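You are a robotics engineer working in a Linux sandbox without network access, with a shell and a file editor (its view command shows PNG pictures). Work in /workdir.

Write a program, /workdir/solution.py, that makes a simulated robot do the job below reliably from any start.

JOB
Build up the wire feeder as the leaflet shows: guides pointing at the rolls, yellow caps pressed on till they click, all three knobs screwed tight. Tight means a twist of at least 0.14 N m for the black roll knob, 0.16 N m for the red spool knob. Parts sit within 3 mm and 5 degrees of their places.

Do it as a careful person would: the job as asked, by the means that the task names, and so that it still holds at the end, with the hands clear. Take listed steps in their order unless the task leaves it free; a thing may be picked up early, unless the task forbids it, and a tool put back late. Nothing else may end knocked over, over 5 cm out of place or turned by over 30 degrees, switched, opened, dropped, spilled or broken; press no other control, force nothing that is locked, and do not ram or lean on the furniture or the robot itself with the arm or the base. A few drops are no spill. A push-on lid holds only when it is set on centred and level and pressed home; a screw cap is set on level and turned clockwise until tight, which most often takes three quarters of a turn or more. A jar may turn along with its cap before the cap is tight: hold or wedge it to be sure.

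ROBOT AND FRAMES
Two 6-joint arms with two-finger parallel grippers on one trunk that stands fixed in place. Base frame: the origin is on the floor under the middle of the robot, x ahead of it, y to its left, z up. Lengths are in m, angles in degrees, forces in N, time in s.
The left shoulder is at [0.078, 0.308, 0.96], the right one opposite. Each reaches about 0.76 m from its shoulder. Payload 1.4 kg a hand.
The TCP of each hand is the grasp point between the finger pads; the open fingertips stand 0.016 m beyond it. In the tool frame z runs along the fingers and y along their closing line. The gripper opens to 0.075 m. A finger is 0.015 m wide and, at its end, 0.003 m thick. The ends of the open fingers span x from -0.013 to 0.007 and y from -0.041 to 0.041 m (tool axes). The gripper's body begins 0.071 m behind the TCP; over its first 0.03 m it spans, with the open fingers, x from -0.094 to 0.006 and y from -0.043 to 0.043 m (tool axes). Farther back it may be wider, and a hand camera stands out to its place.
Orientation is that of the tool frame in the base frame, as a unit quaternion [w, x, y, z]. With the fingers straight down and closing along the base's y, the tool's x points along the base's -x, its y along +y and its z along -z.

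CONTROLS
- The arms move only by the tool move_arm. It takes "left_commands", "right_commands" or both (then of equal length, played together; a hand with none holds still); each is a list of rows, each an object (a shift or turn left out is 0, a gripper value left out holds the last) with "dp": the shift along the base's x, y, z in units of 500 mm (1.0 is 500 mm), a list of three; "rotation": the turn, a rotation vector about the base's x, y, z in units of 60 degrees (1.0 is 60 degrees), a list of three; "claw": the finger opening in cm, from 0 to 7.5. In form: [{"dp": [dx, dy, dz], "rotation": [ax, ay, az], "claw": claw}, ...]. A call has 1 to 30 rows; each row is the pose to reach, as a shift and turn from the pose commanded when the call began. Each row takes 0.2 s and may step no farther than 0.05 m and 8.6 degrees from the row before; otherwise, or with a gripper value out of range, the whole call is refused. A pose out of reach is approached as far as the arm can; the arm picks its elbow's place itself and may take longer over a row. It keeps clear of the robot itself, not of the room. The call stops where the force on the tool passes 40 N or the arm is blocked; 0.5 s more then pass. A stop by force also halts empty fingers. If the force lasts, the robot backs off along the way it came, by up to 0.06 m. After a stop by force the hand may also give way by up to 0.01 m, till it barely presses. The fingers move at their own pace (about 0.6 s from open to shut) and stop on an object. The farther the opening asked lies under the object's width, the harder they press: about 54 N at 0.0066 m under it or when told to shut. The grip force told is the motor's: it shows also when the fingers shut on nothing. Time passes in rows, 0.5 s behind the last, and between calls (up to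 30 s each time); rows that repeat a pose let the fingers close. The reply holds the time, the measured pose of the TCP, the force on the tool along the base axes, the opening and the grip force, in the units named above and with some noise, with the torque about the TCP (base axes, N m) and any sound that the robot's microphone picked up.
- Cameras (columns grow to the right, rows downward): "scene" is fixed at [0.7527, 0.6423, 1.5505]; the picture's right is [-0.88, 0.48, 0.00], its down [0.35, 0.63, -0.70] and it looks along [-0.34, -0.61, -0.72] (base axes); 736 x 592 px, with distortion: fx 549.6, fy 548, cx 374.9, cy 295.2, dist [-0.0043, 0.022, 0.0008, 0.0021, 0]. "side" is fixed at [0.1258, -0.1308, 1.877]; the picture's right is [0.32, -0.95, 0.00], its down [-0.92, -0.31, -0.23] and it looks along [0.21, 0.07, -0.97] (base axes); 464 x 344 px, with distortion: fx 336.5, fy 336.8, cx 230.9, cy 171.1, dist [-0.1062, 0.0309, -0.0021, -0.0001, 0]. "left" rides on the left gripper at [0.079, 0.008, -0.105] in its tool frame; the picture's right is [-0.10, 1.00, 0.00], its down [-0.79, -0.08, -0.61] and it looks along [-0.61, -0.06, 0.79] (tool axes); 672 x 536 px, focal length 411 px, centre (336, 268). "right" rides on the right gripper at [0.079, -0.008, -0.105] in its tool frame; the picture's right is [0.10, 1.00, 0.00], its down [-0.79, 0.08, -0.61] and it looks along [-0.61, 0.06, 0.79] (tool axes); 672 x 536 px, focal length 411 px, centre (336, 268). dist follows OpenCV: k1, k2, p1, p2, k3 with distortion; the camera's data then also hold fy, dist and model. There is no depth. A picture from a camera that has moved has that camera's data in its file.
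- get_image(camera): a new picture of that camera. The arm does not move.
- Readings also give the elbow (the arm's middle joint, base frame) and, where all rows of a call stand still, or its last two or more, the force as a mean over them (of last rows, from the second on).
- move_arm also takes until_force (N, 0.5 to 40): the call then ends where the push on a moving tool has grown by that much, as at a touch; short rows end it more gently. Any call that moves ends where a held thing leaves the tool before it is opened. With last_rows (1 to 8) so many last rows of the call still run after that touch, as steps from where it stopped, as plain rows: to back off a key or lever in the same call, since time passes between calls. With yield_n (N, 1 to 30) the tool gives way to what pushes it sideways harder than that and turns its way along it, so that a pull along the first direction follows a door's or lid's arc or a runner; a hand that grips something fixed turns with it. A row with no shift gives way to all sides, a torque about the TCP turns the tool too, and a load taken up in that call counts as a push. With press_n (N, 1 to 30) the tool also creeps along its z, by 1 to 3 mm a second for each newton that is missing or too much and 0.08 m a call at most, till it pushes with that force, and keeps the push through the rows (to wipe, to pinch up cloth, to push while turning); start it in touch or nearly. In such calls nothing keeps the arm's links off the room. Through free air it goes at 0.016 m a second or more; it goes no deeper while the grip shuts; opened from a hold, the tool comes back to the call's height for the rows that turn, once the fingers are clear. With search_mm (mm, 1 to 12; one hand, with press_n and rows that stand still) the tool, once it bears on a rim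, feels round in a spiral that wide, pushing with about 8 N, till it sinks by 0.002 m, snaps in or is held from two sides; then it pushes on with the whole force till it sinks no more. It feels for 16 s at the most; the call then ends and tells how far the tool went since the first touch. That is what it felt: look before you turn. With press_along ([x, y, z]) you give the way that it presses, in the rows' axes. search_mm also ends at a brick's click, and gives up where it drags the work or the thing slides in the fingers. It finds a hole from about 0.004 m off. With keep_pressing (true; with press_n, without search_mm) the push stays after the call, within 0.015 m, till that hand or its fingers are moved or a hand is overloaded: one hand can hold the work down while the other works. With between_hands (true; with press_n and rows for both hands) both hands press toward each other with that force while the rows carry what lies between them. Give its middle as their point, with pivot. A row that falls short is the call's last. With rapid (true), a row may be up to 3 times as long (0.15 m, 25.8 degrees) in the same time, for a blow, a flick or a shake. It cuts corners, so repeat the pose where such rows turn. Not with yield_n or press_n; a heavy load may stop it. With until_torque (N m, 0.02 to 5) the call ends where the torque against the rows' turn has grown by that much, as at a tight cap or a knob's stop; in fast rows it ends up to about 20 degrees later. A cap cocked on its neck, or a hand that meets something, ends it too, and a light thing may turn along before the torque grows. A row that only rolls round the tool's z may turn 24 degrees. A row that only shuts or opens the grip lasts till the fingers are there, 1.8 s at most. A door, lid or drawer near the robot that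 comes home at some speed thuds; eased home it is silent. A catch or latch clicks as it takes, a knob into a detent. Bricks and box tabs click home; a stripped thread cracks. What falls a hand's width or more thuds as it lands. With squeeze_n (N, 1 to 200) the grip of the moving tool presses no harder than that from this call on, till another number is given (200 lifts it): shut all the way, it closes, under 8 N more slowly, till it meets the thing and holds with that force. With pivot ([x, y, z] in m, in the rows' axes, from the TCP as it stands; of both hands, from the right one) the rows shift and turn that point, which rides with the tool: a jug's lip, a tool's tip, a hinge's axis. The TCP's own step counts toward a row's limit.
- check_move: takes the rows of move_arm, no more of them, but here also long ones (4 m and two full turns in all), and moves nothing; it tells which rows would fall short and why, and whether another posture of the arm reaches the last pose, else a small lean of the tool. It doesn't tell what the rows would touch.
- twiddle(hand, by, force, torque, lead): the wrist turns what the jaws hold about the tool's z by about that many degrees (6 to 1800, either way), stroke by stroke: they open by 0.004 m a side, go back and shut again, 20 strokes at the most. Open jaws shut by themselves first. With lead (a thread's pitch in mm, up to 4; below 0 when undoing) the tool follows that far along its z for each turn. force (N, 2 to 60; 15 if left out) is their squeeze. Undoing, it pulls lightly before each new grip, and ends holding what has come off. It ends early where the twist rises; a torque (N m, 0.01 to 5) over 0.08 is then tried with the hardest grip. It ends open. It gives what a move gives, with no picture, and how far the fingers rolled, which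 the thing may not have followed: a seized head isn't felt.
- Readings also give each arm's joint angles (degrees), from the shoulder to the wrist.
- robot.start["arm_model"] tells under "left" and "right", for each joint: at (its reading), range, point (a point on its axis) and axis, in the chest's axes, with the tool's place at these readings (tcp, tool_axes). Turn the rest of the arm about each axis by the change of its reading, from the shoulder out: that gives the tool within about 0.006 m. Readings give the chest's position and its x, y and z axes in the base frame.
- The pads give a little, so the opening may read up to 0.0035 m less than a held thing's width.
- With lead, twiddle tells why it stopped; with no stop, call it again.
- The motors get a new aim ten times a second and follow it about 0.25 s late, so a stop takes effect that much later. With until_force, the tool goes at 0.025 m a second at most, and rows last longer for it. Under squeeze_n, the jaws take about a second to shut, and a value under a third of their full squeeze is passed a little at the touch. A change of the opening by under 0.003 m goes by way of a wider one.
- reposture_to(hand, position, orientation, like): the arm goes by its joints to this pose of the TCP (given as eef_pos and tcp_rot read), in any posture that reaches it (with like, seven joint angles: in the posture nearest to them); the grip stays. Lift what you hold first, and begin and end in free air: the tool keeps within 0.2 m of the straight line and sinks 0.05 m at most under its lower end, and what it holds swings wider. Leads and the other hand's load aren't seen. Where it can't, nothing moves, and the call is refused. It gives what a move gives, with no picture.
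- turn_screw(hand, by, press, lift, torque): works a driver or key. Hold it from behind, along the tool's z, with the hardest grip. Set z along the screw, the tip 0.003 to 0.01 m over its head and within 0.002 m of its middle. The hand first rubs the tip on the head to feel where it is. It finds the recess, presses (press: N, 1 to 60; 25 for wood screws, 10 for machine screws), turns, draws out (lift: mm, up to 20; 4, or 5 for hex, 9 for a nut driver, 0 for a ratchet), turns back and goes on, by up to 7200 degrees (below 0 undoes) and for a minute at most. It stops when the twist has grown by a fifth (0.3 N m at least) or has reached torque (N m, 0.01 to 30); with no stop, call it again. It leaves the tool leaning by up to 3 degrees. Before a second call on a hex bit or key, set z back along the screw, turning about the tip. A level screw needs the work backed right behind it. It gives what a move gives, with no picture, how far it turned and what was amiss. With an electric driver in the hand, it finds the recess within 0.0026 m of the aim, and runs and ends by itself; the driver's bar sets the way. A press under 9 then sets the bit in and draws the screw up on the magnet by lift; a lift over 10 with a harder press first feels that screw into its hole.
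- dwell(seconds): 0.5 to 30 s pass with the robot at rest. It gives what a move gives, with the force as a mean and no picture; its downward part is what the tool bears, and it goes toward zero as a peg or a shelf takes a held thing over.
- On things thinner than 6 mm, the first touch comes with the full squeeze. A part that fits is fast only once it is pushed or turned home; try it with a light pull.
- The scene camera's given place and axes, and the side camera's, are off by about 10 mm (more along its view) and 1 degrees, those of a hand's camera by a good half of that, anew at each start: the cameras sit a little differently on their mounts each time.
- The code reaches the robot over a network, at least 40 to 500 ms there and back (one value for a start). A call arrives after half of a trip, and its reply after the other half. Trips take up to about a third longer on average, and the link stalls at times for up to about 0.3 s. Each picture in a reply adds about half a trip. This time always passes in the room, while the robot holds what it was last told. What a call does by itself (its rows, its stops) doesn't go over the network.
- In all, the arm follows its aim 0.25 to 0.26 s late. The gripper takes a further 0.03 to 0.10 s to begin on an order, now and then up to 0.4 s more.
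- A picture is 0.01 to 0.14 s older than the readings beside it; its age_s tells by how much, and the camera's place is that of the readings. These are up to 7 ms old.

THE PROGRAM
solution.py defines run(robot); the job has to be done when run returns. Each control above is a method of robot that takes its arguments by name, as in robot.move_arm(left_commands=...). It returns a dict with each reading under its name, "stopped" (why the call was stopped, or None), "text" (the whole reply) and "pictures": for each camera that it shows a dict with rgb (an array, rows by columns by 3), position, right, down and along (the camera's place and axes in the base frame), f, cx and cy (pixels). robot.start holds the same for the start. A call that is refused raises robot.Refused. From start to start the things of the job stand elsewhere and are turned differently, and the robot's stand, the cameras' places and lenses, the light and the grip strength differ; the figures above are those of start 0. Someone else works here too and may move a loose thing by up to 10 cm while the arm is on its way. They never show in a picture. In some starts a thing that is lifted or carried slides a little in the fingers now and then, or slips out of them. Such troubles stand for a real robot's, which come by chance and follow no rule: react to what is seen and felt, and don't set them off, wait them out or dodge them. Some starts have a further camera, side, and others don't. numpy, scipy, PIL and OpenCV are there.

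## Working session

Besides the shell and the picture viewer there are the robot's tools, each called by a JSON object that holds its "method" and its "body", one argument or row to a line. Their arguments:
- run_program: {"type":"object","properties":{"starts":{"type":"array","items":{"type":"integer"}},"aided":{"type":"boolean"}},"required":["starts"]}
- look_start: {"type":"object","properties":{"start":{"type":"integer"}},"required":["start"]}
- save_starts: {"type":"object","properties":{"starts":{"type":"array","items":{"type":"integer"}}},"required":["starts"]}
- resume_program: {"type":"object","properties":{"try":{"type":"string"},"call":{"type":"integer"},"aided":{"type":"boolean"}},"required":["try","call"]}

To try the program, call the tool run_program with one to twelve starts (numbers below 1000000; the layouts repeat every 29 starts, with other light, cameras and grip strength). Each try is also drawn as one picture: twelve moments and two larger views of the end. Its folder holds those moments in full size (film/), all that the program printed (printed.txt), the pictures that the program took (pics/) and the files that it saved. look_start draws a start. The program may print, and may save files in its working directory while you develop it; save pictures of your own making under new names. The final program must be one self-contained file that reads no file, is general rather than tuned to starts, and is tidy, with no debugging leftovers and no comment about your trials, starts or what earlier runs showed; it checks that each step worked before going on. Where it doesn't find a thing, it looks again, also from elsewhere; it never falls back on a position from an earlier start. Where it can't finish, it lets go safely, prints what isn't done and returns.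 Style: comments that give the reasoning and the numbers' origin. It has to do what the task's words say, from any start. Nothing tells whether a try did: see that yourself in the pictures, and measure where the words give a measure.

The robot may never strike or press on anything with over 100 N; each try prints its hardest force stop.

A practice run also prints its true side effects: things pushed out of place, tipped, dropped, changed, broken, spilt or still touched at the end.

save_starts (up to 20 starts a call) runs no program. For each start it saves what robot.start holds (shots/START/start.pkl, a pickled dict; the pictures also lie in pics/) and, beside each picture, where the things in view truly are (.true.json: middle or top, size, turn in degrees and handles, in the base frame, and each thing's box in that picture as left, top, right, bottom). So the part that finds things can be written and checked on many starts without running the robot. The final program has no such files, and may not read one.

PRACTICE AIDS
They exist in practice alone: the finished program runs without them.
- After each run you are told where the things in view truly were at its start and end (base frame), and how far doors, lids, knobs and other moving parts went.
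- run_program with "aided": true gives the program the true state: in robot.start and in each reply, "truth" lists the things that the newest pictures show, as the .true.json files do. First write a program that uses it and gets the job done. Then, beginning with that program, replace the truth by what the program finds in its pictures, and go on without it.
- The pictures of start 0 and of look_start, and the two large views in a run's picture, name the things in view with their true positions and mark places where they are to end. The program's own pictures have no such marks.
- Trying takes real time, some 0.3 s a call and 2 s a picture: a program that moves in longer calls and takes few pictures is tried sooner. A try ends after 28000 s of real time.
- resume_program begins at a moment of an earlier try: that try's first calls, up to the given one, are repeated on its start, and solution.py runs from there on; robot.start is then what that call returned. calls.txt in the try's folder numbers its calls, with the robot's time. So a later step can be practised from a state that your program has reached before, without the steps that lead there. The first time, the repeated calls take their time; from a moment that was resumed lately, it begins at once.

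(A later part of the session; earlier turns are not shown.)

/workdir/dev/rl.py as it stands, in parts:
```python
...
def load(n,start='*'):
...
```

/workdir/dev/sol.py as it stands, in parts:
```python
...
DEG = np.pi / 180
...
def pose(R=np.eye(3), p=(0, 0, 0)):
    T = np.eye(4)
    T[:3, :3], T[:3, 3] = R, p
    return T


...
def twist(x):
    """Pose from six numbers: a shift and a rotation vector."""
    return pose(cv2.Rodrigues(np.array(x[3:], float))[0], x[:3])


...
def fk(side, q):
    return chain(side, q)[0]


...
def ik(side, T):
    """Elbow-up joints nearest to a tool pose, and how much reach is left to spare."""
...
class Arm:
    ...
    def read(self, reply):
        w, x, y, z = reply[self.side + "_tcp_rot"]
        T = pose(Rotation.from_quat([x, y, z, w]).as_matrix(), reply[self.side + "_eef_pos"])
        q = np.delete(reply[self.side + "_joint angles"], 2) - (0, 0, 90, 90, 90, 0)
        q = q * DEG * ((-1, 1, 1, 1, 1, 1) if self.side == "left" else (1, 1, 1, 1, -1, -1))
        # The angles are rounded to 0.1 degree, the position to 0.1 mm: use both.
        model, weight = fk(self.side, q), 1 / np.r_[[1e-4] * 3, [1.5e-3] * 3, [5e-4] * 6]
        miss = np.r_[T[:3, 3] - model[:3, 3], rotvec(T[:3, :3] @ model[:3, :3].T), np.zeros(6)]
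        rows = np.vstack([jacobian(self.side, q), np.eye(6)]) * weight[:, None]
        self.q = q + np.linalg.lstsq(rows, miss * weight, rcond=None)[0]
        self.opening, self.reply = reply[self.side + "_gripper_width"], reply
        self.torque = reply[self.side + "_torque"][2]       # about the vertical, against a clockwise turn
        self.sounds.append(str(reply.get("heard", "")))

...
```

```bash
cd /workdir/dev; cat > t.py <<'E'
from rl import *
import sys
for st in (27,2,9):
    L,P=load(17,st);pt=0;out=[]
    for i,e in enumerate(L):
        if e['kind']=='move_arm':
            side='left' if 'left_commands' in e['kw'] else 'right';o=e['o']
            if e['kw'].get('squeeze_n')==20: out.append(f"c{e['n']}:{o['t']-pt:.1f}s w{o[side+'_gripper_width']*1e3:.1f} f{o[side+'_gripper_force']}")
            pt=o['t']
    print(st,' | '.join(out[:45]))
E
python t.py
```

```text
27 c225:1.2s w27.4 f0.0 | c230:1.0s w30.4 f0.2 | c241:1.7s w25.0 f18.2 | c247:1.5s w25.5 f17.4 | c252:1.6s w24.8 f17.6 | c259:1.6s w25.3 f17.4 | c264:1.1s w27.4 f0.0 | c269:1.1s w27.2 f0.1 | c275:1.5s w25.5 f8.1 | c280:1.0s w30.1 f0.0 | c290:1.6s w25.0 f15.1 | c295:1.2s w26.9 f0.1 | c300:1.7s w24.8 f17.2 | c305:1.2s w26.9 f0.1 | c310:1.5s w25.3 f17.7 | c324:1.0s w29.9 f0.1 | c336:1.6s w25.3 f16.4 | c341:1.5s w25.3 f17.2 | c346:1.6s w25.3 f17.0 | c351:1.6s w25.0 f16.2 | c356:1.6s w25.3 f16.2 | c361:1.5s w25.2 f16.1 | c373:1.5s w25.3 f15.6 | c385:1.6s w25.3 f16.5 | c399:1.6s w25.3 f17.0
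2 c245:1.5s w24.8 f16.3 | c249:1.4s w25.1 f16.6 | c253:1.6s w25.1 f16.1 | c258:1.5s w25.4 f16.2 | c262:1.2s w25.7 f7.7 | c267:1.5s w25.7 f16.6 | c271:1.6s w25.4 f16.8 | c278:1.8s w25.1 f16.8 | c282:1.5s w25.1 f14.2 | c286:1.4s w25.1 f17.1 | c291:1.2s w25.4 f8.0 | c296:1.5s w24.8 f16.2 | c301:1.7s w24.6 f16.3 | c306:1.5s w25.4 f16.3 | c314:1.6s w24.6 f14.6 | c347:1.5s w25.4 f14.2 | c351:1.4s w25.7 f16.8 | c355:1.5s w24.8 f16.3 | c359:1.5s w28.1 f0.0 | c363:1.6s w25.4 f15.7 | c367:1.5s w24.8 f16.2 | c371:1.5s w25.4 f15.6 | c375:0.9s w30.2 f0.1 | c387:0.9s w30.0 f0.0 | c399:1.0s w27.0 f0.0 | c403:1.5s w25.7 f10.5 | c407:1.6s w24.8 f15.3 | c411:1.6s w25.1 f15.8 | c417:1.5s w25.4 f16.6 | c421:0.9s w30.0 f0.0 | c430:1.4s w25.4 f16.7 | c434:0.9s w29.7 f0.1 | c445:1.0s w26.7 f0.1 | c449:1.4s w25.4 f16.4 | c453:1.7s w24.8 f16.1 | c467:1.6s w25.1 f13.9 | c471:0.9s w30.2 f0.0 | c485:0.9s w30.0 f0.1 | c497:1.5s w25.7 f9.0 | c501:0.9s w29.7 f0.1
9 c242:1.3s w25.0 f18.2 | c247:1.4s w25.5 f18.0 | c252:1.2s w24.9 f18.2 | c257:0.9s w26.8 f0.0 | c262:1.3s w25.0 f3.7 | c267:1.4s w25.5 f17.6 | c272:0.9s w27.4 f0.4 | c278:0.8s w28.6 f0.0 | c288:1.4s w25.3 f16.7 | c294:1.4s w24.9 f13.3 | c300:1.3s w25.3 f16.5 | c306:1.3s w24.9 f16.7 | c311:1.4s w24.8 f16.3 | c324:0.8s w29.8 f0.1 | c334:1.4s w24.8 f17.1 | c339:1.3s w24.9 f17.0 | c352:1.3s w25.0 f17.5 | c364:1.4s w24.9 f15.6 | c395:0.8s w30.4 f0.0 | c405:1.4s w25.5 f16.9 | c410:0.9s w27.4 f0.2 | c415:1.4s w25.5 f16.9 | c420:0.9s w27.4 f0.1 | c425:1.2s w25.6 f8.6 | c430:1.4s w25.2 f16.9 | c435:1.3s w25.3 f16.2 | c440:1.3s w25.3 f6.1 | c446:0.8s w29.3 f0.1 | c456:0.8s w30.0 f0.1 | c466:1.4s w25.3 f15.5 | c471:1.3s w25.3 f15.8 | c476:1.3s w25.3 f17.0 | c481:1.3s w25.5 f17.9 | c486:1.3s w25.3 f17.1 | c491:1.1s w25.3 f7.7 | c496:1.3s w25.3 f16.8 | c509:1.4s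 w25.2 f16.4 | c633:1.1s w35.2 f12.1 | c641:1.4s w34.8 f15.8 | c647:1.3s w35.8 f0.0 | c654:1.3s w34.9 f13.1 | c661:1.4s w34.7 f16.3 | c667:1.4s w34.8 f16.8 | c674:1.9s w32.9 f17.0 | c681:1.4s w32.7 f16.4
```

```bash
cd /workdir/runs; grep -n "tighten\|left the tool" 017_start{9,14,20,22,4}/out.txt | cut -c1-150 | awk '{print}' | head -90
```

```text
017_start9/out.txt:224:806s c312 p65 !! move_arm stopped in row 27 (right hand): the held thing left the tool; the commanded pose is now the measured 
017_start9/out.txt:244:874s c340 p69 !! move_arm stopped in row 29 (right hand): the held thing left the tool; the commanded pose is now the measured 
017_start9/out.txt:254:904s c353 p71 !! move_arm stopped in row 20 (right hand): the held thing left the tool; the commanded pose is now the measured 
017_start9/out.txt:266:930s c368 p73 tighten 3.00 0.34 0.56
017_start9/out.txt:344:1284s c497 p84 !! move_arm stopped in row 23 (right hand): the held thing left the tool; the commanded pose is now the measured
017_start9/out.txt:356:1315s c513 p86 tighten 3.00 0.44 0.50
017_start9/out.txt:357:1316s c514 p86 tighten 4.00 0.63 0.62
017_start9/out.txt:500:1716s c678 p112 tighten 3.00 2.38 0.12
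017_start9/out.txt:547:1941s c757 p116 tighten 3.00 0.36 0.50
017_start9/out.txt:548:1942s c758 p116 tighten 4.00 0.40 0.59
017_start14/out.txt:209:777s c292 p63 tighten 3.00 0.64 0.77
017_start14/out.txt:258:926s c355 p71 tighten 3.00 2.18 0.07
017_start14/out.txt:270:972s c374 p71 tighten 3.00 2.63 0.09
017_start14/out.txt:285:1032s c399 p71 tighten 3.00 2.61 0.13
017_start14/out.txt:290:1043s c407 p71 tighten 3.00 2.56 0.11
017_start14/out.txt:358:1297s c511 p78 tighten 3.00 0.24 0.67
017_start14/out.txt:630:2248s c862 p133 tighten 3.00 1.41 0.97
017_start20/out.txt:181:548s c234 p61 tighten 3.00 2.56 0.14
017_start20/out.txt:187:573s c245 p61 tighten 3.00 2.77 0.06
017_start20/out.txt:193:592s c256 p61 tighten 3.00 2.80 0.04
017_start20/out.txt:199:613s c267 p61 tighten 3.00 2.85 0.09
017_start20/out.txt:217:707s c302 p61 tighten 3.00 3.19 0.13
017_start20/out.txt:228:767s c324 p61 tighten 3.00 2.86 0.09
017_start20/out.txt:231:783s c330 p61 tighten 3.00 0.63 0.80
017_start20/out.txt:261:865s c368 p66 tighten 3.00 2.89 0.10
017_start20/out.txt:284:960s c404 p66 tighten 3.00 2.65 0.05
017_start20/out.txt:313:1103s c452 p66 tighten 3.00 0.34 0.44
017_start20/out.txt:314:1104s c453 p66 tighten 4.00 1.99 0.47
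017_start20/out.txt:315:1106s c454 p66 tighten 5.00 2.78 0.46
017_start20/out.txt:316:1107s c455 p66 tighten 6.00 4.12 0.43
017_start20/out.txt:317:1108s c456 p66 tighten 7.00 5.31 0.34
017_start20/out.txt:320:1127s c461 p66 !! move_arm stopped in row 23 (right hand): the held thing left the tool; the commanded pose is now the measure
017_start20/out.txt:332:1160s c476 p68 !! move_arm stopped in row 19 (right hand): the held thing left the tool; the commanded pose is now the measure
017_start20/out.txt:347:1205s c497 p70 tighten 3.00 0.40 0.54
017_start20/out.txt:348:1206s c498 p70 tighten 4.00 0.46 0.67
017_start22/out.txt:49:265s c97 p34 !! move_arm stopped in row 10 (right hand): the held thing left the tool; the commanded pose is now the measured o
017_start22/out.txt:271:1045s c368 p72 tighten 3.00 0.77 0.46
017_start22/out.txt:272:1046s c369 p72 tighten 4.00 1.54 0.56
017_start22/out.txt:359:1550s c520 p83 !! move_arm stopped in row 26 (right hand): the held thing left the tool; the commanded pose is now the measure
017_start22/out.txt:371:1608s c538 p85 !! move_arm stopped in row 26 (right hand): the held thing left the tool; the commanded pose is now the measure
017_start22/out.txt:384:1669s c558 p87 !! move_arm stopped in row 26 (right hand): the held thing left the tool; the commanded pose is now the measure
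017_start22/out.txt:396:1713s c574 p89 tighten 3.00 0.36 0.49
017_start22/out.txt:397:1714s c575 p89 tighten 4.00 0.45 0.65
017_start4/out.txt:192:574s c246 p63 tighten 3.00 3.07 0.05
017_start4/out.txt:200:609s c261 p63 tighten 3.00 2.91 0.09
017_start4/out.txt:210:659s c280 p63 tighten 3.00 2.80 0.10
017_start4/out.txt:227:765s c314 p63 tighten 3.00 2.38 0.20
017_start4/out.txt:229:780s c318 p63 !! move_arm stopped in row 21 (right hand): the held thing left the tool; the commanded pose is now the measured 
017_start4/out.txt:230:781s c319 p63 !! reposture_to stopped (right hand): the held thing left the tool; the commanded pose is now the measured one No
017_start4/out.txt:243:832s c336 p65 !! move_arm stopped in row 21 (right hand): the held thing left the tool; the commanded pose is now the measured 
017_start4/out.txt:244:833s c337 p65 !! reposture_to stopped (right hand): the held thing left the tool; the commanded pose is now the measured one No
017_start4/out.txt:256:862s c351 p67 tighten 3.00 0.47 0.56
017_start4/out.txt:309:1126s c437 p72 tighten 3.00 0.22 0.53
017_start4/out.txt:310:1127s c438 p72 tighten 4.00 0.47 0.69
017_start4/out.txt:329:1211s c467 p76 !! move_arm stopped in row 9 (right hand): the held thing left the tool; the commanded pose is now the measured 
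```

```bash
cd /workdir/dev; cat > calls.py <<'E'
from rl import *
import sys
n,st,a,b=map(int,sys.argv[1:5])
L,P=load(n,st);pt=0
for i,e in enumerate(L):
    if 'o' in e and a<=e['n']<=b:
        o=e['o'];kw=e['kw'];side=kw.get('hand') or kw.get('camera') or ('left' if 'left_commands' in kw else 'right')
        if e['kind']=='get_image': print(e['n'],'pic',e['file'].split('/')[-1]);continue
        rows=kw.get(side+'_commands',[]);nx=L[i+1] if i+1<len(L) else {}
        print(e['n'],e['kind'][:4],side[0],len(rows),{k:v for k,v in kw.items() if 'commands' not in k and k not in('hand','position','orientation')} or '',f"t{o['t']:.1f}",'claw',rows and round(rows[0]['claw']*10,1),'w',round(o[side+'_gripper_width']*1e3,1),'g',o[side+'_gripper_force'],'F',o[side+'_wrist_force'],'tz',o[side+'_torque'][2],*(['tool',(nx['tool'][:3,3]*1e3).round(1),'lead',((nx['cmd']-nx['q'])/DEG).round(1)] if nx.get('tag')=='sent' else []),*(['q',(nx['q']/DEG).round(0)] if len(sys.argv)>5 and 'q' in nx else []),(o['stopped'] or '')[:70])
E
python calls.py 17 20 448 458; sed -n 308,320p ../runs/017_start20/out.txt; python calls.py 17 14 414 424
```

```text
448 move r 6  t1092.3 claw 39.0 w 39.0 g 0.0 F [2.2, 1.5, 1.5] tz 0.03 tool [526.6 -90.8 829.1] lead [-0.4  0.4  1.4 -0.3 -0.6 -0.6] 
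449 move r 1 {'squeeze_n': 20} t1093.8 claw 0.0 w 25.2 g 19.6 F [1.6, 0.2, 0.5] tz 0.01 tool [524.6 -91.1 825.9] lead [-0.  -0.1 -0.5  0.1 -0.   0.1] 
450 move r 23 {'until_torque': 0.25} t1100.6 claw 0.0 w 25.5 g 20.4 F [-0.1, -1.0, 2.3] tz 0.21 tool [522.4 -96.6 821.9] lead [ 0.5  0.3 -0.1  0.1  0.4 -3.8] 
451 move r 1 {'squeeze_n': 200} t1101.9 claw 0.0 w 24.6 g 48.2 F [4.6, 3.3, 3.0] tz -0.14 tool [525.2 -96.  825.8] lead [ 0.   0.4 -0.1  0.1  0.2  1.5] 
452 move r 3  t1103.1 claw 0.0 w 24.6 g 47.7 F [-4.9, -2.8, -0.3] tz 0.44 tool [519.9 -97.9 817.2] lead [-0.  -0.2  0.4 -0.4 -0.7 -3. ] 
453 move r 3  t1104.3 claw 0.0 w 24.6 g 47.5 F [-1.3, -0.9, -4.5] tz 0.47 tool [527.3 -95.4 825.6] lead [-0.2 -1.4 -0.7  1.1 -0.7 -3.1] 
454 move r 3  t1105.5 claw 0.0 w 24.6 g 47.1 F [-1.8, -1.7, 0.3] tz 0.46 tool [526.6 -94.6 825.9] lead [ 0.1  1.7 -1.6  1.9 -0.3 -3. ] 
455 move r 3  t1106.7 claw 0.0 w 24.3 g 47.3 F [-1.9, -0.8, 1.7] tz 0.43 tool [526.8 -95.5 825.6] lead [-0.4  2.  -2.2  2.3  1.  -2.8] 
456 move r 3  t1107.9 claw 0.0 w 24.3 g 48.2 F [-2.0, -0.3, 1.4] tz 0.34 tool [526.4 -95.5 825.5] lead [-0.4  2.2 -2.5  2.5  0.9 -2.6] 
457 move r 1  t1109.2 claw 39.0 w 39.3 g 0.1 F [-2.9, -2.2, -0.9] tz -0.04 tool [524.4 -96.9 822.9] lead [ 0.1  1.  -2.6  1.  -0.1  0.7] 
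458 move r 26  t1115.2 claw 39.0 w 39.3 g 0.1 F [-0.7, 0.6, 1.7] tz -0.02 tool [530.  -87.5 834.7] lead [-0.5  1.5  0.3  1.   0.5  1. ] 
1082s c444 p66 turned z21 y-43 t0 5.59 True 0.06 24.90 [-1.4 -2.2 15.7]
1089s c446 p66 settle [-5.6 -5.6 -5.5 1.3 -0.5 -0.5]
1090s c447 p66 settle [-4.2 -3.1 -5.2 1.1 -0.4 -0.8]
1092s c448 p66 settle [-2.4 -1.9 -0.9 0.2 -0.1 -0.0]
1101s c450 p66 turned z20 y-136 t0 6.00 True 0.21 25.50 [-0.9 -7.8 13.1]
1103s c452 p66 tighten 3.00 0.34 0.44
1104s c453 p66 tighten 4.00 1.99 0.47
1106s c454 p66 tighten 5.00 2.78 0.46
1107s c455 p66 tighten 6.00 4.12 0.43
1108s c456 p66 tighten 7.00 5.31 0.34
1115s c458 p66 settle [-6.2 -5.9 -5.6 1.5 -0.5 -0.6]
1117s c459 p66 settle [-2.0 2.0 -1.8 0.1 0.1 -0.4]
1127s c461 p66 !! move_arm stopped in row 23 (right hand): the held thing left the tool; the commanded pose is now the measured one None 
414 move r 1  t1056.1 claw 39.0 w 39.4 g 0.2 F [2.6, 0.3, 0.9] tz -0.04 tool [518.8 -87.5 822.3] lead [-0.1  0.8 -1.   0.8  0.4  1.3] 
415 move r 23  t1061.4 claw 39.0 w 39.4 g 0.1 F [1.6, 1.0, 1.7] tz -0.07 tool [529.3 -88.6 833.2] lead [-0.4  1.2  0.5  0.8  0.6  1.2] 
416 move r 6  t1063.3 claw 39.0 w 39.4 g 0.0 F [7.4, 2.3, -0.5] tz -0.04 tool [524.6 -92.3 828.9] lead [-0.3 -1.6 -0.1  1.1 -0.6  0.7] 
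417 move r 1 {'squeeze_n': 20} t1064.2 claw 0.0 w 30.4 g 0.1 F [3.2, 1.2, 0.1] tz 0.0 tool [525.1 -92.6 829.4] lead [ 0.  -0.3  0.8 -0.5  0.1 -0.1] 
418 move r 1  t1065.1 claw 0.0 w 25.0 g 16.3 F [1.4, 0.1, 0.6] tz 0.0 tool [526.4 -91.4 829.5] lead [-0.  -0.5  1.  -0.2 -0.   0. ] 
419 move r 1  t1066.5 claw 42.0 w 41.9 g 0.0 F [0.5, 0.3, 0.5] tz -0.01 tool [525.7 -92.4 828.3] lead [ 0.   0.  -0.3  0.   0.  -0. ] 
420 move r 11  t1069.5 claw 42.0 w 41.9 g 0.1 F [4.4, 1.6, -0.1] tz 0.01 tool [524.1 -92.6 868.1] lead [ 0.  -1.5  1.7  0.1  0.   0. ] 
421 move r 12  t1073.3 claw 75.0 w 74.9 g 0.1 F [-2.6, -2.1, -1.7] tz -0.02 stopped in row 12 (right hand): the arm was blocked; the commanded pos
422 repo r 0  t1074.3 claw [] w 74.9 g 0.0 F [-4.0, -3.5, -1.9] tz 0.03 tool [ 479.9 -114.5  895.3] lead [ 0.   0.1 -1.9  0.1 -0.  -0.1] 
423 move r 1  t1075.1 claw 75.0 w 74.9 g 0.0 F [0.5, 1.2, 0.8] tz -0.03 tool [ 483.  -113.7  899.2] lead [0.1 0.1 0.5 0.1 0.1 0. ] 
424 move r 1  t1076.1 claw 75.0 w 74.9 g 0.1 F [0.3, -0.5, -0.2] tz 0.01 tool [ 482.4 -113.5  898.6] lead [-0.  -0.1  0.  -0.1 -0.  -0. ] 
```

```bash
cd /workdir/runs; grep -n -A28 "move blue wire" 017_start14/out.txt | grep -v "settle\|align" | cut -c1-190 | head -70
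```

```text
471:1609s c635 p101 move blue wire spool left 3.83 H 40 61.20 [683.9 360.6 762.3] [572.2 109.3 783.3]
472-1623s c638 p102 tracked 0.88 0.88
473-1623s c638 p102 close 0.88 [0.6 0.1 1.0 -0.1 -0.1 -7.6]
479-1635s c644 p102 shut 60.50 61.20 [0.1 -0.7 0.9 0.5 0.2 0.8]
480-blue wire spool: the part does not come up
482-1653s c653 p103 on seat 0.00 818 [-0.3 0.2 16.4 -1.1 -0.3 14.4]
484-1660s c655 p104 on seat 0.00 884 [0.1 0.3 40.8 0.3 -0.2 82.1]
485:1672s c659 p106 move blue wire spool left 15.85 A -130 61.20 [672.1 356.2 763.7] [433.0 270.6 792.0]
486-1682s c661 p107 tracked 0.47 0.51
487-blue wire spool: the part is not found within reach
489-1694s c666 p108 on seat 0.00 778 [-0.1 -0.3 9.0 0.4 -0.4 49.4]
491-1702s c668 p109 on seat 0.00 854 [-0.0 0.0 40.1 0.0 0.9 107.6]
492:1710s c670 p110 move blue wire spool left 3.61 H 35 61.20 [672.9 358.0 761.9] [572.2 109.3 783.3]
493-1714s c672 p111 tracked 0.88 0.88
494-1714s c672 p111 close 0.88 [0.5 -0.3 -0.1 -0.1 -0.0 0.1]
497-1719s c674 p111 shut 60.50 61.20 [-1.2 -0.1 1.9 0.5 -0.2 0.4]
498-blue wire spool: the part does not come up
500-1736s c683 p112 on seat 0.00 832 [0.6 -0.1 41.6 -1.1 0.7 15.9]
502-1744s c685 p113 on seat 0.00 874 [-0.6 -0.4 46.6 0.1 -0.7 51.2]
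503:1752s c687 p114 move blue wire spool left 15.91 A -145 61.20 [657.7 357.1 761.5] [439.0 264.2 800.7]
504-1762s c689 p115 tracked 0.93 0.93
505-1762s c689 p115 close 0.93 [0.6 0.4 -0.9 0.0 0.1 1.4]
510-1776s c694 p115 shut 60.20 61.20 [-29.1 0.3 -12.3 0.0 -4.1 0.1]
511-blue wire spool: the part does not come up
513-1794s c703 p116 on seat 0.00 838 [0.1 0.0 34.8 0.7 -0.6 32.2]
515-1802s c705 p117 on seat 0.00 879 [0.1 -0.4 34.4 -1.4 -0.2 7.5]
516:1802s c705 p117 move blue wire spool left 3.47 H 35 61.20 [652.3 357.3 760.9] [572.2 109.3 783.3]
517-1810s c707 p118 tracked 0.88 0.88
518-1810s c707 p118 close 0.88 [0.5 0.1 0.5 0.1 -0.1 -0.1]
521-1814s c709 p118 shut 60.20 61.20 [-0.9 0.8 0.8 0.7 0.0 0.2]
522-1822s c712 p119 held 0.89 [-0.3 0.1 0.0 -0.0 -1.0 0.9]
524-1822s c712 p119 over [-3.5 -1.1 -14.9 0.6 -0.5 0.2] F [1.7 0.0 -0.3] tz -0.08 lead [-0.2 -0.2 0.8 -0.5 1.0 1.5] true z55 y1 t1
525-1825s c714 p120 held 0.89 [-0.0 -0.0 0.0 -0.0 -0.0 0.1]
527-1825s c714 p120 over [-9.5 -0.8 -6.7 2.2 0.0 -0.7] F [-4.1 0.6 -5.1] tz 0.07 lead [0.2 -2.3 -1.2 -1.0 -0.1 -0.2] true z61 y0 t2
528-1828s c716 p121 held 0.89 [-0.0 -0.0 0.0 -0.0 -0.0 -0.0]
530-1828s c716 p121 over [-7.9 -0.7 -5.8 1.8 0.0 -0.6] F [2.1 -0.3 -3.1] tz -0.04 lead [0.1 -2.4 -0.6 -2.3 1.0 1.3] true z62 y0 t2
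531-1835s c719 p121 peck [-1.0 -0.2 -17.5 1.5 -0.1 -0.3] F [-3.0 0.7 -2.6] tz 0.02 lead [0.0 0.5 -0.5 1.2 0.1 0.2] true z28 y0 t1 [0.0 0.0]
532-1839s c720 p121 slide [-0.1 0.5 -0.8 0.8 0.0 -0.8] F [1.5 -1.4 7.9] tz 0.10 lead [-0.0 0.8 2.6 -2.7 0.1 0.3] true z3 y0 t0
534-1845s c724 p122 on seat 0.84 535 [-0.3 0.7 0.1 -0.0 -0.2 89.3]
535-1845s c724 p122 done blue wire spool ([0.571, 0.108, 0.807], 0.0, 0)
536-1845s c724 p122 move red spool knob right 6.21 N  0.00 [781.3 -386.7 749.2] [710.0 -350.6 739.3]
537-1864s c728 p123 close 0.82 [-1.4 -0.7 0.5 0.2 0.4 -0.2]
541-1873s c732 p123 hooked [1.8 1.0 5.5]
542-1878s c733 p123 raked [-83.1 37.5 5.0] [-84.8 42.9 0.0]
543-1881s c736 p124 move red spool knob right 4.73 A 48 35.00 [697.9 -351.8 748.8] [411.0 31.5 738.3]
544-1895s c738 p125 close 0.81 [0.6 1.3 1.4 0.0 -0.3 0.4]
```

```bash
cd /workdir/dev; python calls.py 17 20 446 456 q | cut -c1-250; echo; python calls.py 17 14 638 652 q | cut -c1-250; echo;  python calls.py 17 14 709 720 q | cut -c1-250
```

```text
446 move r 25  t1088.7 claw 39.0 w 39.0 g 0.0 F [0.7, 1.0, 0.8] tz 0.0 tool [529.9 -88.1 834.4] lead [-0.5  1.   1.4  0.2  0.5  1. ] q [ 24.  70. -63.  -9.  16.  78.] 
447 move r 6  t1090.5 claw 39.0 w 39.0 g 0.0 F [-3.2, -0.7, -2.0] tz -0.02 tool [527.6 -89.9 833.8] lead [-0.4 -0.9 -0.4  0.3 -0.7  0.6] q [ 24.  68. -59. -11.  15.  79.] 
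448 move r 6  t1092.3 claw 39.0 w 39.0 g 0.0 F [2.2, 1.5, 1.5] tz 0.03 tool [526.6 -90.8 829.1] lead [-0.4  0.4  1.4 -0.3 -0.6 -0.6] q [ 24.  71. -63.  -8.  15.  78.] 
449 move r 1 {'squeeze_n': 20} t1093.8 claw 0.0 w 25.2 g 19.6 F [1.6, 0.2, 0.5] tz 0.01 tool [524.6 -91.1 825.9] lead [-0.  -0.1 -0.5  0.1 -0.   0.1] q [ 24.  71. -63.  -8.  15.  78.] 
450 move r 23 {'until_torque': 0.25} t1100.6 claw 0.0 w 25.5 g 20.4 F [-0.1, -1.0, 2.3] tz 0.21 tool [522.4 -96.6 821.9] lead [ 0.5  0.3 -0.1  0.1  0.4 -3.8] q [ 24.  71. -62.  -9. -15. -72.] 
451 move r 1 {'squeeze_n': 200} t1101.9 claw 0.0 w 24.6 g 48.2 F [4.6, 3.3, 3.0] tz -0.14 tool [525.2 -96.  825.8] lead [ 0.   0.4 -0.1  0.1  0.2  1.5] q [ 24.  70. -62.  -9. -15. -74.] 
452 move r 3  t1103.1 claw 0.0 w 24.6 g 47.7 F [-4.9, -2.8, -0.3] tz 0.44 tool [519.9 -97.9 817.2] lead [-0.  -0.2  0.4 -0.4 -0.7 -3. ] q [ 24.  73. -66.  -6. -15. -75.] 
453 move r 3  t1104.3 claw 0.0 w 24.6 g 47.5 F [-1.3, -0.9, -4.5] tz 0.47 tool [527.3 -95.4 825.6] lead [-0.2 -1.4 -0.7  1.1 -0.7 -3.1] q [ 24.  71. -63.  -9. -15. -76.] 
454 move r 3  t1105.5 claw 0.0 w 24.6 g 47.1 F [-1.8, -1.7, 0.3] tz 0.46 tool [526.6 -94.6 825.9] lead [ 0.1  1.7 -1.6  1.9 -0.3 -3. ] q [ 24.  72. -65.  -7. -16. -77.] 
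455 move r 3  t1106.7 claw 0.0 w 24.3 g 47.3 F [-1.9, -0.8, 1.7] tz 0.43 tool [526.8 -95.5 825.6] lead [-0.4  2.  -2.2  2.3  1.  -2.8] q [ 24.  72. -65.  -7. -16. -78.] 
456 move r 3  t1107.9 claw 0.0 w 24.3 g 48.2 F [-2.0, -0.3, 1.4] tz 0.34 tool [526.4 -95.5 825.5] lead [-0.4  2.2 -2.5  2.5  0.9 -2.6] q [ 24.  72. -65.  -7. -16. -79.] 

638 pic 696_left.png
639 move l 7  t1626.0 claw 75.0 w 74.6 g 0.1 F [6.8, 0.1, -0.4] tz 0.1 tool [671.  375.3 808.3] lead [ 0.3 -2.8  1.  -0.7 -0.5 -0.1] q [  5.  61. -33. -68.  12.  20.] 
640 move l 5  t1627.7 claw 75.0 w 74.6 g 0.1 F [2.2, 0.0, -1.9] tz -0.01 tool [670.9 375.3 808.6] lead [-0.  -2.6 -0.1  0.3  0.1  0. ] q [  5.  61. -33. -68.  12.  20.] 
641 move l 5  t1629.4 claw 75.0 w 74.6 g 0.0 F [0.7, 0.5, -2.3] tz 0.02 tool [670.9 375.  809. ] lead [ 0.  -2.6  0.   0.2  0.1  0. ] q [  5.  61. -33. -68.  12.  20.] 
642 move l 9  t1631.9 claw 75.0 w 74.6 g 0.1 F [0.7, -0.3, 2.7] tz -0.07 tool [673.4 376.2 793.5] lead [-0.   1.3  1.2 -0.4  0.7  1.5] q [  5.  63. -31. -71.  12.  20.] 
643 move l 5  t1633.6 claw 75.0 w 74.6 g 0.1 F [-3.2, 0.0, 0.2] tz 0.02 tool [671.7 374.4 791.6] lead [ 0.  -0.1 -0.   0.3  0.3 -0. ] q [  5.  63. -32. -71.  12.  20.] 
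644 move l 1 {'squeeze_n': 200} t1635.0 claw 0.0 w 60.5 g 55.7 F [-2.6, -0.7, 0.6] tz 0.06 tool [671.6 375.1 791.9] lead [-0.  -0.   0.1 -0.1 -0.1  0.1] q [  5.  63. -32. -71.  12.  20.] 
645 move l 8  t1637.3 claw 0.0 w 60.5 g 55.4 F [-0.5, 0.2, -4.9] tz 0.04 tool [666.3 374.5 795.1] lead [ 0.  -3.4 -1.  -0.  -0.1  0.2] q [  5.  62. -33. -68.  11.  20.] 
646 move l 7  t1639.4 claw 0.0 w 60.5 g 54.6 F [6.8, 0.7, -3.2] tz 0.01 tool [666.8 374.5 794.9] lead [ 0.  -3.4  1.  -1.4 -0.   0.8] q [  5.  63. -33. -68.  11.  20.] 
647 move l 8  t1641.7 claw 0.0 w 60.5 g 55.3 F [-0.2, 0.2, -5.5] tz 0.04 tool [661.5 374.4 796.5] lead [-0.  -3.3 -1.6  0.7  0.   0.5] q [  5.  62. -34. -65.  11.  20.] 
648 move l 7  t1643.8 claw 0.0 w 60.5 g 55.2 F [3.5, -0.6, -4.1] tz 0.04 tool [662.7 373.9 798.8] lead [ 0.  -3.3 -1.1 -1.2  0.   0.8] q [  5.  62. -34. -65.  11.  20.] 
649 move l 2  t1644.9 claw 0.0 w 60.5 g 54.6 F [-4.6, -0.9, -1.1] tz 0.04 tool [658.7 373.9 795.9] lead [-0.  -0.1 -0.1 -0.8 -0.   0. ] q [  5.  62. -34. -64.  11.  20.] 
650 move l 1  t1645.8 claw 75.0 w 74.6 g 0.1 F [-4.9, -0.3, 1.2] tz 0.04 tool [659.8 374.3 796.5] lead [-0.   0.  -0.   0.3  0.   0. ] q [  5.  63. -34. -64.  11.  20.] 
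651 move l 16  t1649.7 claw 75.0 w 74.6 g 0.0 F [-0.1, -0.3, -1.9] tz 0.03 tool [663.2 373.  846. ] lead [ 0.1 -2.9 -0.3  0.9 -0.  -0.1] q [  5.  60. -40. -56.  11.  20.] 
652 move l 13  t1653.3 claw 75.0 w 74.6 g 0.0 F [7.7, -0.7, -0.1] tz -0.02 tool [541.  122.5 902.7] lead [-0.5 -2.3  0.8  1.7 -0.9  1.3] q [-11.  44. -26. -36. -15.  69.] 

709 move l 1 {'squeeze_n': 200} t1814.2 claw 0.0 w 60.2 g 54.7 F [-8.8, -2.1, -1.3] tz 0.06 tool [639.2 343.9 790.8] lead [-0.  -0.1  0.4 -0.5 -0.  -0. ] q [  9.  62. -34. -57. -24. -31.] 
710 move l 8  t1816.5 claw 0.0 w 60.2 g 54.9 F [-3.2, -2.3, -5.1] tz 0.0 tool [631.8 343.3 797.2] lead [-0.1 -3.2 -0.7 -0.9 -0.  -0. ] q [  9.  62. -35. -53. -24. -31.] 
711 move l 24  t1822.2 claw 0.0 w 60.2 g 55.0 F [1.7, 0.0, -0.3] tz -0.08 tool [557.6  93.6 887.1] lead [-0.2 -0.2  0.8 -0.5  1.   1.5] q [-21.  40. -16. -59.  -6.  -2.] 
712 pic 773_left.png
713 move l 9  t1825.0 claw 0.0 w 60.2 g 54.6 F [-4.1, 0.6, -5.1] tz 0.07 tool [552.3  96.8 897.1] lead [ 0.2 -2.3 -1.2 -1.  -0.1 -0.2] q [-21.  40. -18. -55.  -8.  -3.] 
714 pic 775_left.png
715 move l 8  t1827.6 claw 0.0 w 60.2 g 55.1 F [2.1, -0.3, -3.1] tz -0.04 tool [554.4  96.4 897.2] lead [ 0.1 -2.4 -0.6 -2.3  1.   1.3] q [-21.  40. -18. -55.  -7.  -3.] 
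716 pic 777_left.png
717 move l 7  t1830.1 claw 0.0 w 60.2 g 54.7 F [-1.3, 0.5, -5.6] tz -0.07 tool [554.1  96.7 897.3] lead [ 0.1 -2.3 -1.3 -2.2  1.   1.2] q [-21.  40. -18. -55.  -8.  -3.] 
718 move l 10  t1832.8 claw 0.0 w 60.2 g 55.0 F [0.0, -0.7, 1.1] tz -0.08 tool [559.9  94.8 877.4] lead [ 0.   0.4  1.2 -1.   0.9  1.3] q [-21.  42. -16. -60.  -7.  -3.] 
719 move l 9  t1835.3 claw 0.0 w 60.2 g 55.0 F [-3.0, 0.7, -2.6] tz 0.02 tool [560.1  94.4 862.1] lead [ 0.   0.5 -0.5  1.2  0.1  0.2] q [-21.  43. -15. -61.  -8.  -3.] 
720 move l 14 {'until_force': 14} t1839.1 claw 0.0 w 60.2 g 54.8 F [1.5, -1.4, 7.9] tz 0.1 tool [560.6  95.  834.8] lead [-0.   0.8  2.6 -2.7  0.1  0.3] q [-21.  45. -11. -68.  -8.  -3.] 
```

```bash
cd /workdir/dev; cat > t.py <<'E'
from rl import *
import sys
def show(n,st,c):
    L,P=load(n,st);cmd={}
    for i,e in enumerate(L):
        if e.get('tag')=='sent': cmd[e['side']]=e['cmd']
        if e.get('n')==c and e['kind']=='move_arm':
            side='left' if 'left_commands' in e['kw'] else 'right';T0=fk(side,cmd[side]);print(st,c,side,cmd[side]/DEG)
            rows=e['kw'][side+'_commands']
            for k,r in list(enumerate(rows))[::max(1,len(rows)//6)]+[(len(rows)-1,rows[-1])]:
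                T=pose(Rotation.from_rotvec(np.array(r['rotation'])*60*DEG).as_matrix()@T0[:3,:3],T0[:3,3]+np.array(r['dp'])*.5);q,sp=ik(side,T);print('  ',k+1,(q/DEG).round(1),round(sp*1e3,1),(T[:3,3]*1e3).round())
            print(e['o']['text'][:330].replace('\n',' | '));print(e['o'][side+'_joint angles'],e['o'][side+'_eef_pos'])
show(17,14,421);show(17,14,442);show(17,10,67);show(17,10,288);show(17,10,299)
E
python t.py
```

```text
14 421 right [ 21.78  66.14 -64.31  -4.83  19.42  74.61]
   1 [ 22.2  65.5 -65.2  -5.8  18.7  73.7] 2.4 [534. -93. 883.]
   3 [ 25.2  58.  -52.6 -13.3   9.4  71.6] 10.9 [530. -94. 892.]
   5 [ 28.3  50.5 -40.  -20.8   0.1  69.5] 25.7 [523. -98. 902.]
   7 [ 31.3  43.1 -27.3 -28.3  -9.2  67.4] 46.3 [ 510. -104.  914.]
   9 [ 32.7  39.7 -21.6 -31.7 -13.3  66.5] 57.5 [ 503. -108.  920.]
   11 [ 32.8  39.4 -21.  -32.1 -13.8  66.4] 58.8 [ 502. -109.  920.]
   12 [ 32.8  39.4 -21.  -32.1 -13.8  66.4] 58.8 [ 502. -109.  920.]
t: 1073.3 | left_eef_pos: [0.164, 0.4502, 1.0502] | left_tcp_rot: [0.072, -0.466, 0.881, 0.04] | left_wrist_force: [-0.1, -0.6, 0.0] | left_mean force: [-0.12, 0.1, 0.19] | left_torque: [0.0, 0.0, 0.01] | left_gripper_width: 0.0749 | left_gripper_force: 0.1 | left_joint angles: [-55.2, -16.0, 0.0, 101.1, 85.3, 90.3, 0.6] | left_elbow: [0.03, 0.25
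[32.4, 39.6, 0.0, 72.2, 57.0, 102.8, -67.4] [0.4941, -0.1153, 0.9021]
14 442 right [ 20.24  66.42 -66.39  -3.5   23.8   83.05]
   1 [ 20.6  66.9 -68.3  -3.   23.1  82.1] 1.2 [537. -94. 885.]
   3 [ 24.1  59.  -54.8 -11.3  12.5  77.6] 9.0 [533. -95. 893.]
   5 [ 27.6  51.1 -41.3 -19.6   2.   73.1] 23.8 [525. -98. 902.]
   7 [ 31.1  43.3 -27.8 -27.9  -8.5  68.6] 45.5 [ 511. -104.  914.]
   9 [ 32.7  39.8 -21.7 -31.7 -13.3  66.6] 57.4 [ 503. -108.  920.]
   11 [ 32.8  39.4 -21.  -32.1 -13.8  66.4] 58.8 [ 502. -109.  920.]
   12 [ 32.8  39.4 -21.  -32.1 -13.8  66.4] 58.8 [ 502. -109.  920.]
t: 1120.7 | left_eef_pos: [0.164, 0.4502, 1.0502] | left_tcp_rot: [0.072, -0.466, 0.881, 0.04] | left_wrist_force: [-0.2, 0.3, 0.3] | left_mean force: [-0.07, 0.03, -0.2] | left_torque: [0.01, 0.02, -0.01] | left_gripper_width: 0.0749 | left_gripper_force: 0.2 | left_joint angles: [-55.2, -16.0, 0.0, 101.1, 85.3, 90.3, 0.6] | left_elbow: [0.03, 0
[32.3, 39.2, 0.0, 71.9, 57.2, 102.6, -67.4] [0.4953, -0.1147, 0.9063]
10 67 left [-21.11  15.17  41.56 -33.7   16.16 -38.47]
   1 [-20.   15.   41.7 -35.6  14.4 -38.5] 249.9 [232. 309. 843.]
   4 [-13.3   7.3  49.3 -44.6  10.6 -30.4] 279.8 [221. 316. 830.]
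   7 [ -6.5  -0.4  56.9 -53.6   6.9 -22.4] 310.7 [214. 319. 818.]
   10 [ -0.3  -7.4  63.8 -61.8   3.5 -15.1] 339.5 [212. 321. 809.]
   13 [  5.3 -13.8  70.1 -69.3   0.4  -8.3] 366.5 [213. 322. 802.]
   16 [  8.1 -16.9  73.2 -73.   -1.1  -5.1] 379.7 [214. 323. 799.]
   19 [  9.1 -18.   74.3 -74.3  -1.7  -3.9] 384.6 [215. 323. 798.]
   20 [  9.1 -18.   74.3 -74.3  -1.7  -3.9] 384.6 [215. 323. 798.]
t: 176.3 | left_eef_pos: [0.2124, 0.3227, 0.8051] | left_tcp_rot: [0.079, 0.074, 0.994, 0.029] | left_wrist_force: [2.8, -0.4, 1.4] | left_torque: [0.02, 0.14, -0.09] | left_gripper_width: 0.0301 | left_gripper_force: 0.0 | left_joint angles: [-2.9, -10.8, 0.0, 157.1, 24.3, 92.1, -11.5] | left_elbow: [0.0309, 0.2991, 1.2188] | left hand out of re
[-2.9, -10.8, 0.0, 157.1, 24.3, 92.1, -11.5] [0.2124, 0.3227, 0.8051]
10 288 left [  2.3   78.2  -67.5  -58.06 -26.81 -25.7 ]
   1 [  1.9  78.  -73.4 -54.1 -26.1 -26.6] 0.2 [740. 267. 875.]
   4 [ -5.5  66.3 -53.3 -48.3 -10.1 -34.9] 10.3 [681. 236. 851.]
   7 [-12.9  54.7 -33.1 -42.5   5.8 -43.1] 36.1 [597. 225. 846.]
   10 [-16.7  48.9 -23.1 -39.6  13.8 -47.3] 54.6 [551. 227. 853.]
   13 [-20.4  43.1 -13.  -36.7  21.7 -51.4] 76.6 [505. 234. 864.]
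   16 [-24.3  37.   -2.2 -33.6  30.2 -55.8] 103.9 [459. 246. 882.]
   19 [-25.3  35.4   0.4 -32.9  32.3 -56.9] 111.3 [448. 249. 887.]
   20 [-25.3  35.4   0.4 -32.9  32.3 -56.9] 111.3 [448. 249. 887.]
t: 698.0 | left_eef_pos: [0.7422, 0.2687, 0.8704] | left_tcp_rot: [0.45, 0.276, 0.843, -0.104] | left_wrist_force: [-1.9, 0.1, 0.6] | left_torque: [0.0, -0.06, 0.02] | left_gripper_width: 0.0745 | left_gripper_force: 0.1 | left_joint angles: [-2.2, 79.4, 0.0, 15.2, 35.4, 63.3, -25.7] | left_elbow: [0.3389, 0.3109, 1.0089] | left hand out of reach
[-2.2, 79.4, 0.0, 15.2, 35.4, 63.3, -25.7] [0.7422, 0.2687, 0.8704]
10 299 left [ -4.95  66.23 -38.19 -59.03   1.05 -30.17]
   1 [ -5.3  71.4 -52.6 -45.3   1.4 -27.6] 11.0 [653. 270. 790.]
   4 [ -6.1  74.4 -64.7 -36.3   4.4 -21.5] 2.6 [656. 265. 817.]
   7 [ -6.9  75.7 -59.3 -51.4  12.1  -1.8] 5.6 [688. 260. 796.]
   10 [ -7.5  76.6 -56.9 -62.7  17.8  12.9] 7.3 [717. 255. 794.]
   13 [ -7.5  78.9 -54.  -68.   17.9  13.1] 9.7 [716. 255. 761.]
   16 [ -7.5  80.1 -53.5 -69.7  17.9  13.1] 10.2 [715. 255. 748.]
   18 [ -7.5  80.3 -53.4 -70.   17.9  13.1] 10.2 [715. 255. 746.]
t: 731.3 | left_eef_pos: [0.6248, 0.2666, 0.7413] | left_tcp_rot: [0.14, 0.259, 0.955, 0.03] | left_wrist_force: [2.4, 0.7, -4.1] | left_torque: [-0.06, -0.01, -0.05] | left_gripper_width: 0.0455 | left_gripper_force: 0.1 | left_joint angles: [5.4, 85.5, 0.0, 17.8, 60.2, 90.6, -25.0] | left_elbow: [0.342, 0.2731, 0.981] | left hand out of reach, 
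[5.4, 85.5, 0.0, 17.8, 60.2, 90.6, -25.0] [0.6248, 0.2666, 0.7413]
```

```bash
cd /workdir/runs; head -60 017_start10/out.txt | cut -c1-170; for s in 2 4 6 9 11 14 15 17 20 22 27; do grep -h "calibrated\|stock\|fingers" 017_start$s/out.txt | grep -v close | cut -d' ' -f4- | tr '\n' '|'; echo; done
```

```text
0s c0 p-1 fingers left 0.95
5s c2 p-1 fingers right 0.93
9s c5 p0 plate 0.88 [0.4 0.3 0.8] leaflet 0.99 209
35s c17 p6 calibrated left 6 [424.3 354.7 781.2 -44.6]
97s c42 p18 calibrated right 6 [423.6 351.5 778.5 -45.4]
137s c54 p24 stock 15 ('black roll knob', -1)
137s c54 p24 move white inlet guide left 0.18 H 0 14.00 [219.0 325.9 752.2] [399.5 360.1 778.5]
148s c57 p25 tracked 0.24 0.61
white inlet guide: the part is not found within reach
157s c62 p26 align 0.89 837 [0.5 0.1 0.3]
157s c62 p26 on seat 0.24 247 [-0.2 0.6 1.8 0.5 -0.5 0.6]
162s c64 p27 align 0.89 773 [-0.6 0.1 0.0]
162s c64 p27 on seat 0.35 236 [0.2 0.5 3.6 -1.3 0.4 -8.8]
169s c66 p28 move white inlet guide left 14.38 A -160 14.00 [216.0 327.0 755.0] [263.8 238.5 760.3]
176s c67 p28 !! move_arm  None OOR
white inlet guide: the arm was stopped on its way
180s c71 p28 !! move_arm  None OOR
186s c74 p29 align 0.89 813 [1.1 0.3 -0.7]
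186s c74 p29 on seat 0.52 196 [-0.1 -0.6 -0.6 0.5 0.6 -179.1]
191s c76 p30 align 0.91 882 [-0.5 -0.9 0.4]
191s c76 p30 on seat 0.22 253 [0.3 -0.2 -4.0 0.2 -0.9 -179.1]
191s c76 p30 move white inlet guide left 3.46 A 0 14.00 [398.8 359.7 793.8] [262.6 231.2 736.4]
202s c78 p31 tracked 0.00 0.43
202s c78 p31 move white inlet guide left 15.06 A -155 14.00 [216.0 327.0 755.0] [241.1 529.5 758.3]
209s c79 p31 !! move_arm  None OOR
white inlet guide: the arm was stopped on its way
215s c83 p31 !! move_arm  None OOR
218s c86 p32 align 0.91 880 [-0.2 -0.5 -0.2]
218s c86 p32 on seat 0.26 244 [-0.1 -0.3 -4.5 -0.1 0.5 -7.8]
226s c88 p33 align 0.91 811 [1.3 0.7 -0.7]
226s c88 p33 on seat 0.49 116 [0.1 -0.4 -2.2 0.8 -0.8 1.1]
226s c88 p33 move white inlet guide right 14.29 A -130 14.00 [216.0 327.0 755.0] [365.7 -42.9 752.1]
244s c92 p34 close 0.58 [1.2 0.4 30.6 179.8 0.4 0.1]
244s c92 p34 move white inlet guide left 0.98 H 5 14.00 [215.8 325.8 756.2] [399.5 360.1 778.5]
264s c97 p35 tracked 0.38 0.78
white inlet guide: the part is not found within reach
274s c102 p36 align 0.87 822 [0.3 -0.1 1.1]
274s c102 p36 on seat 0.40 242 [0.1 -0.9 4.7 0.7 -0.3 -0.1]
280s c104 p37 align 0.84 663 [0.8 -0.1 -0.8]
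280s c104 p37 on seat 0.43 257 [-0.7 -0.6 6.2 -3.4 0.2 174.4]
285s c106 p38 move white inlet guide left 0.52 H 5 14.00 [217.5 325.4 753.6] [399.5 360.1 778.5]
290s c108 p39 tracked 0.00 0.20
white inlet guide: the part is not found within reach
295s c111 p39 !! move_arm  None OOR
295s c112 p39 !! refused reposture_to it found no way there; nothing moved
298s c114 p40 align 0.91 874 [-0.5 -0.4 0.0]
298s c114 p40 on seat 0.24 242 [-0.0 -0.3 5.4 -1.6 0.2 -175.0]
304s c116 p41 align 0.90 802 [1.7 0.7 -1.6]
304s c116 p41 on seat 0.53 118 [0.0 -0.4 -2.8 0.8 -0.1 0.9]
304s c116 p41 done white inlet guide ([0.22, 0.324, 0.756], -84.0, 0)
304s c116 p41 move green middle guide left 0.34 H 5 14.00 [174.5 524.5 755.1] [454.3 304.5 778.5]
309s c118 p42 close 0.78 [4.3 -13.0 -1.8 0.7 0.3 0.7]
309s c118 p42 settle [-11.3 0.1 1.1 0.2 0.6 0.5]
313s c119 p42 settle [-1.1 -5.1 -5.1 0.1 -0.5 -0.3]
315s c120 p42 settle [-0.4 -4.7 -4.4 0.1 -0.3 -0.3]
320s c122 p42 settle [1.3 -4.0 -3.8 -0.4 -0.1 0.1]
322s c123 p42 settle [0.1 -1.3 -3.2 -2.1 -1.0 0.4]
324s c124 p42 settle [0.3 -2.0 -3.1 -2.7 -1.3 0.7]
327s c126 p42 shut 13.00 14.00 [5.0 -4.2 -3.0 -0.7 0.2 0.5]
336s c129 p43 held 0.85 [-0.2 -1.3 -0.9 -0.8 0.3 -0.4]
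fingers left 0.93|fingers right 0.87|calibrated left 6 [549.0 49.9 780.0 -90.0]|calibrated right 6 [548.6 50.3 780.1 -90.0]|stock 16|
fingers left 0.96|fingers right 0.94|calibrated left 6 [549.3 0.5 779.3 -89.9]|calibrated right 6 [549.9 0.6 780.2 -89.8]|stock 17 ('black roll knob', 1)|
fingers left 0.95|fingers right 0.96|calibrated left 6 [449.9 99.9 780.6 -89.6]|calibrated right 6 [449.0 99.3 780.6 -89.9]|stock 17 ('white inlet guide', 1)|the part has shifted too far in the fingers|
fingers left 0.91|fingers right 0.95|calibrated left 5 [449.5 -51.8 778.5 -90.3]|calibrated right 6 [450.2 -51.2 779.3 -90.2]|stock 16|
fingers left 0.94|fingers right 0.93|calibrated left 6 [451.4 49.0 780.5 -89.8]|calibrated right 6 [451.7 50.2 780.9 -89.8]|stock 18 ('white inlet guide', 1) ('black roll knob', 1)|
fingers left 0.88|fingers right 0.95|calibrated left 6 [550.4 -0.8 780.5 -90.0]|calibrated right 6 [550.9 1.3 780.3 -89.9]|stock 16|
fingers left 0.98|fingers right 0.93|calibrated left 6 [502.4 0.7 780.2 -89.5]|calibrated right 6 [499.9 -0.4 780.5 -90.0]|stock 17 ('yellow pivot cap', 1)|
fingers left 0.88|fingers right 0.94|calibrated left 6 [500.2 -99.4 782.2 -90.1]|calibrated right 6 [501.0 -99.5 781.7 -90.0]|stock 16|
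fingers left 0.92|fingers right 0.88|calibrated left 6 [551.3 -0.0 779.7 -89.6]|calibrated right 6 [550.9 0.2 780.1 -89.7]|stock 17 ('yellow pivot cap', 1)|
fingers left 0.94|fingers right 0.94|calibrated left 6 [500.2 50.1 780.2 -89.8]|calibrated right 6 [499.9 50.1 780.7 -89.9]|stock 16|
fingers left 0.95|fingers right 0.87|calibrated left 6 [549.0 -101.4 780.2 -90.1]|calibrated right 6 [549.9 -99.9 780.5 -90.1]|stock 17 ('yellow pivot cap', 1)|
```

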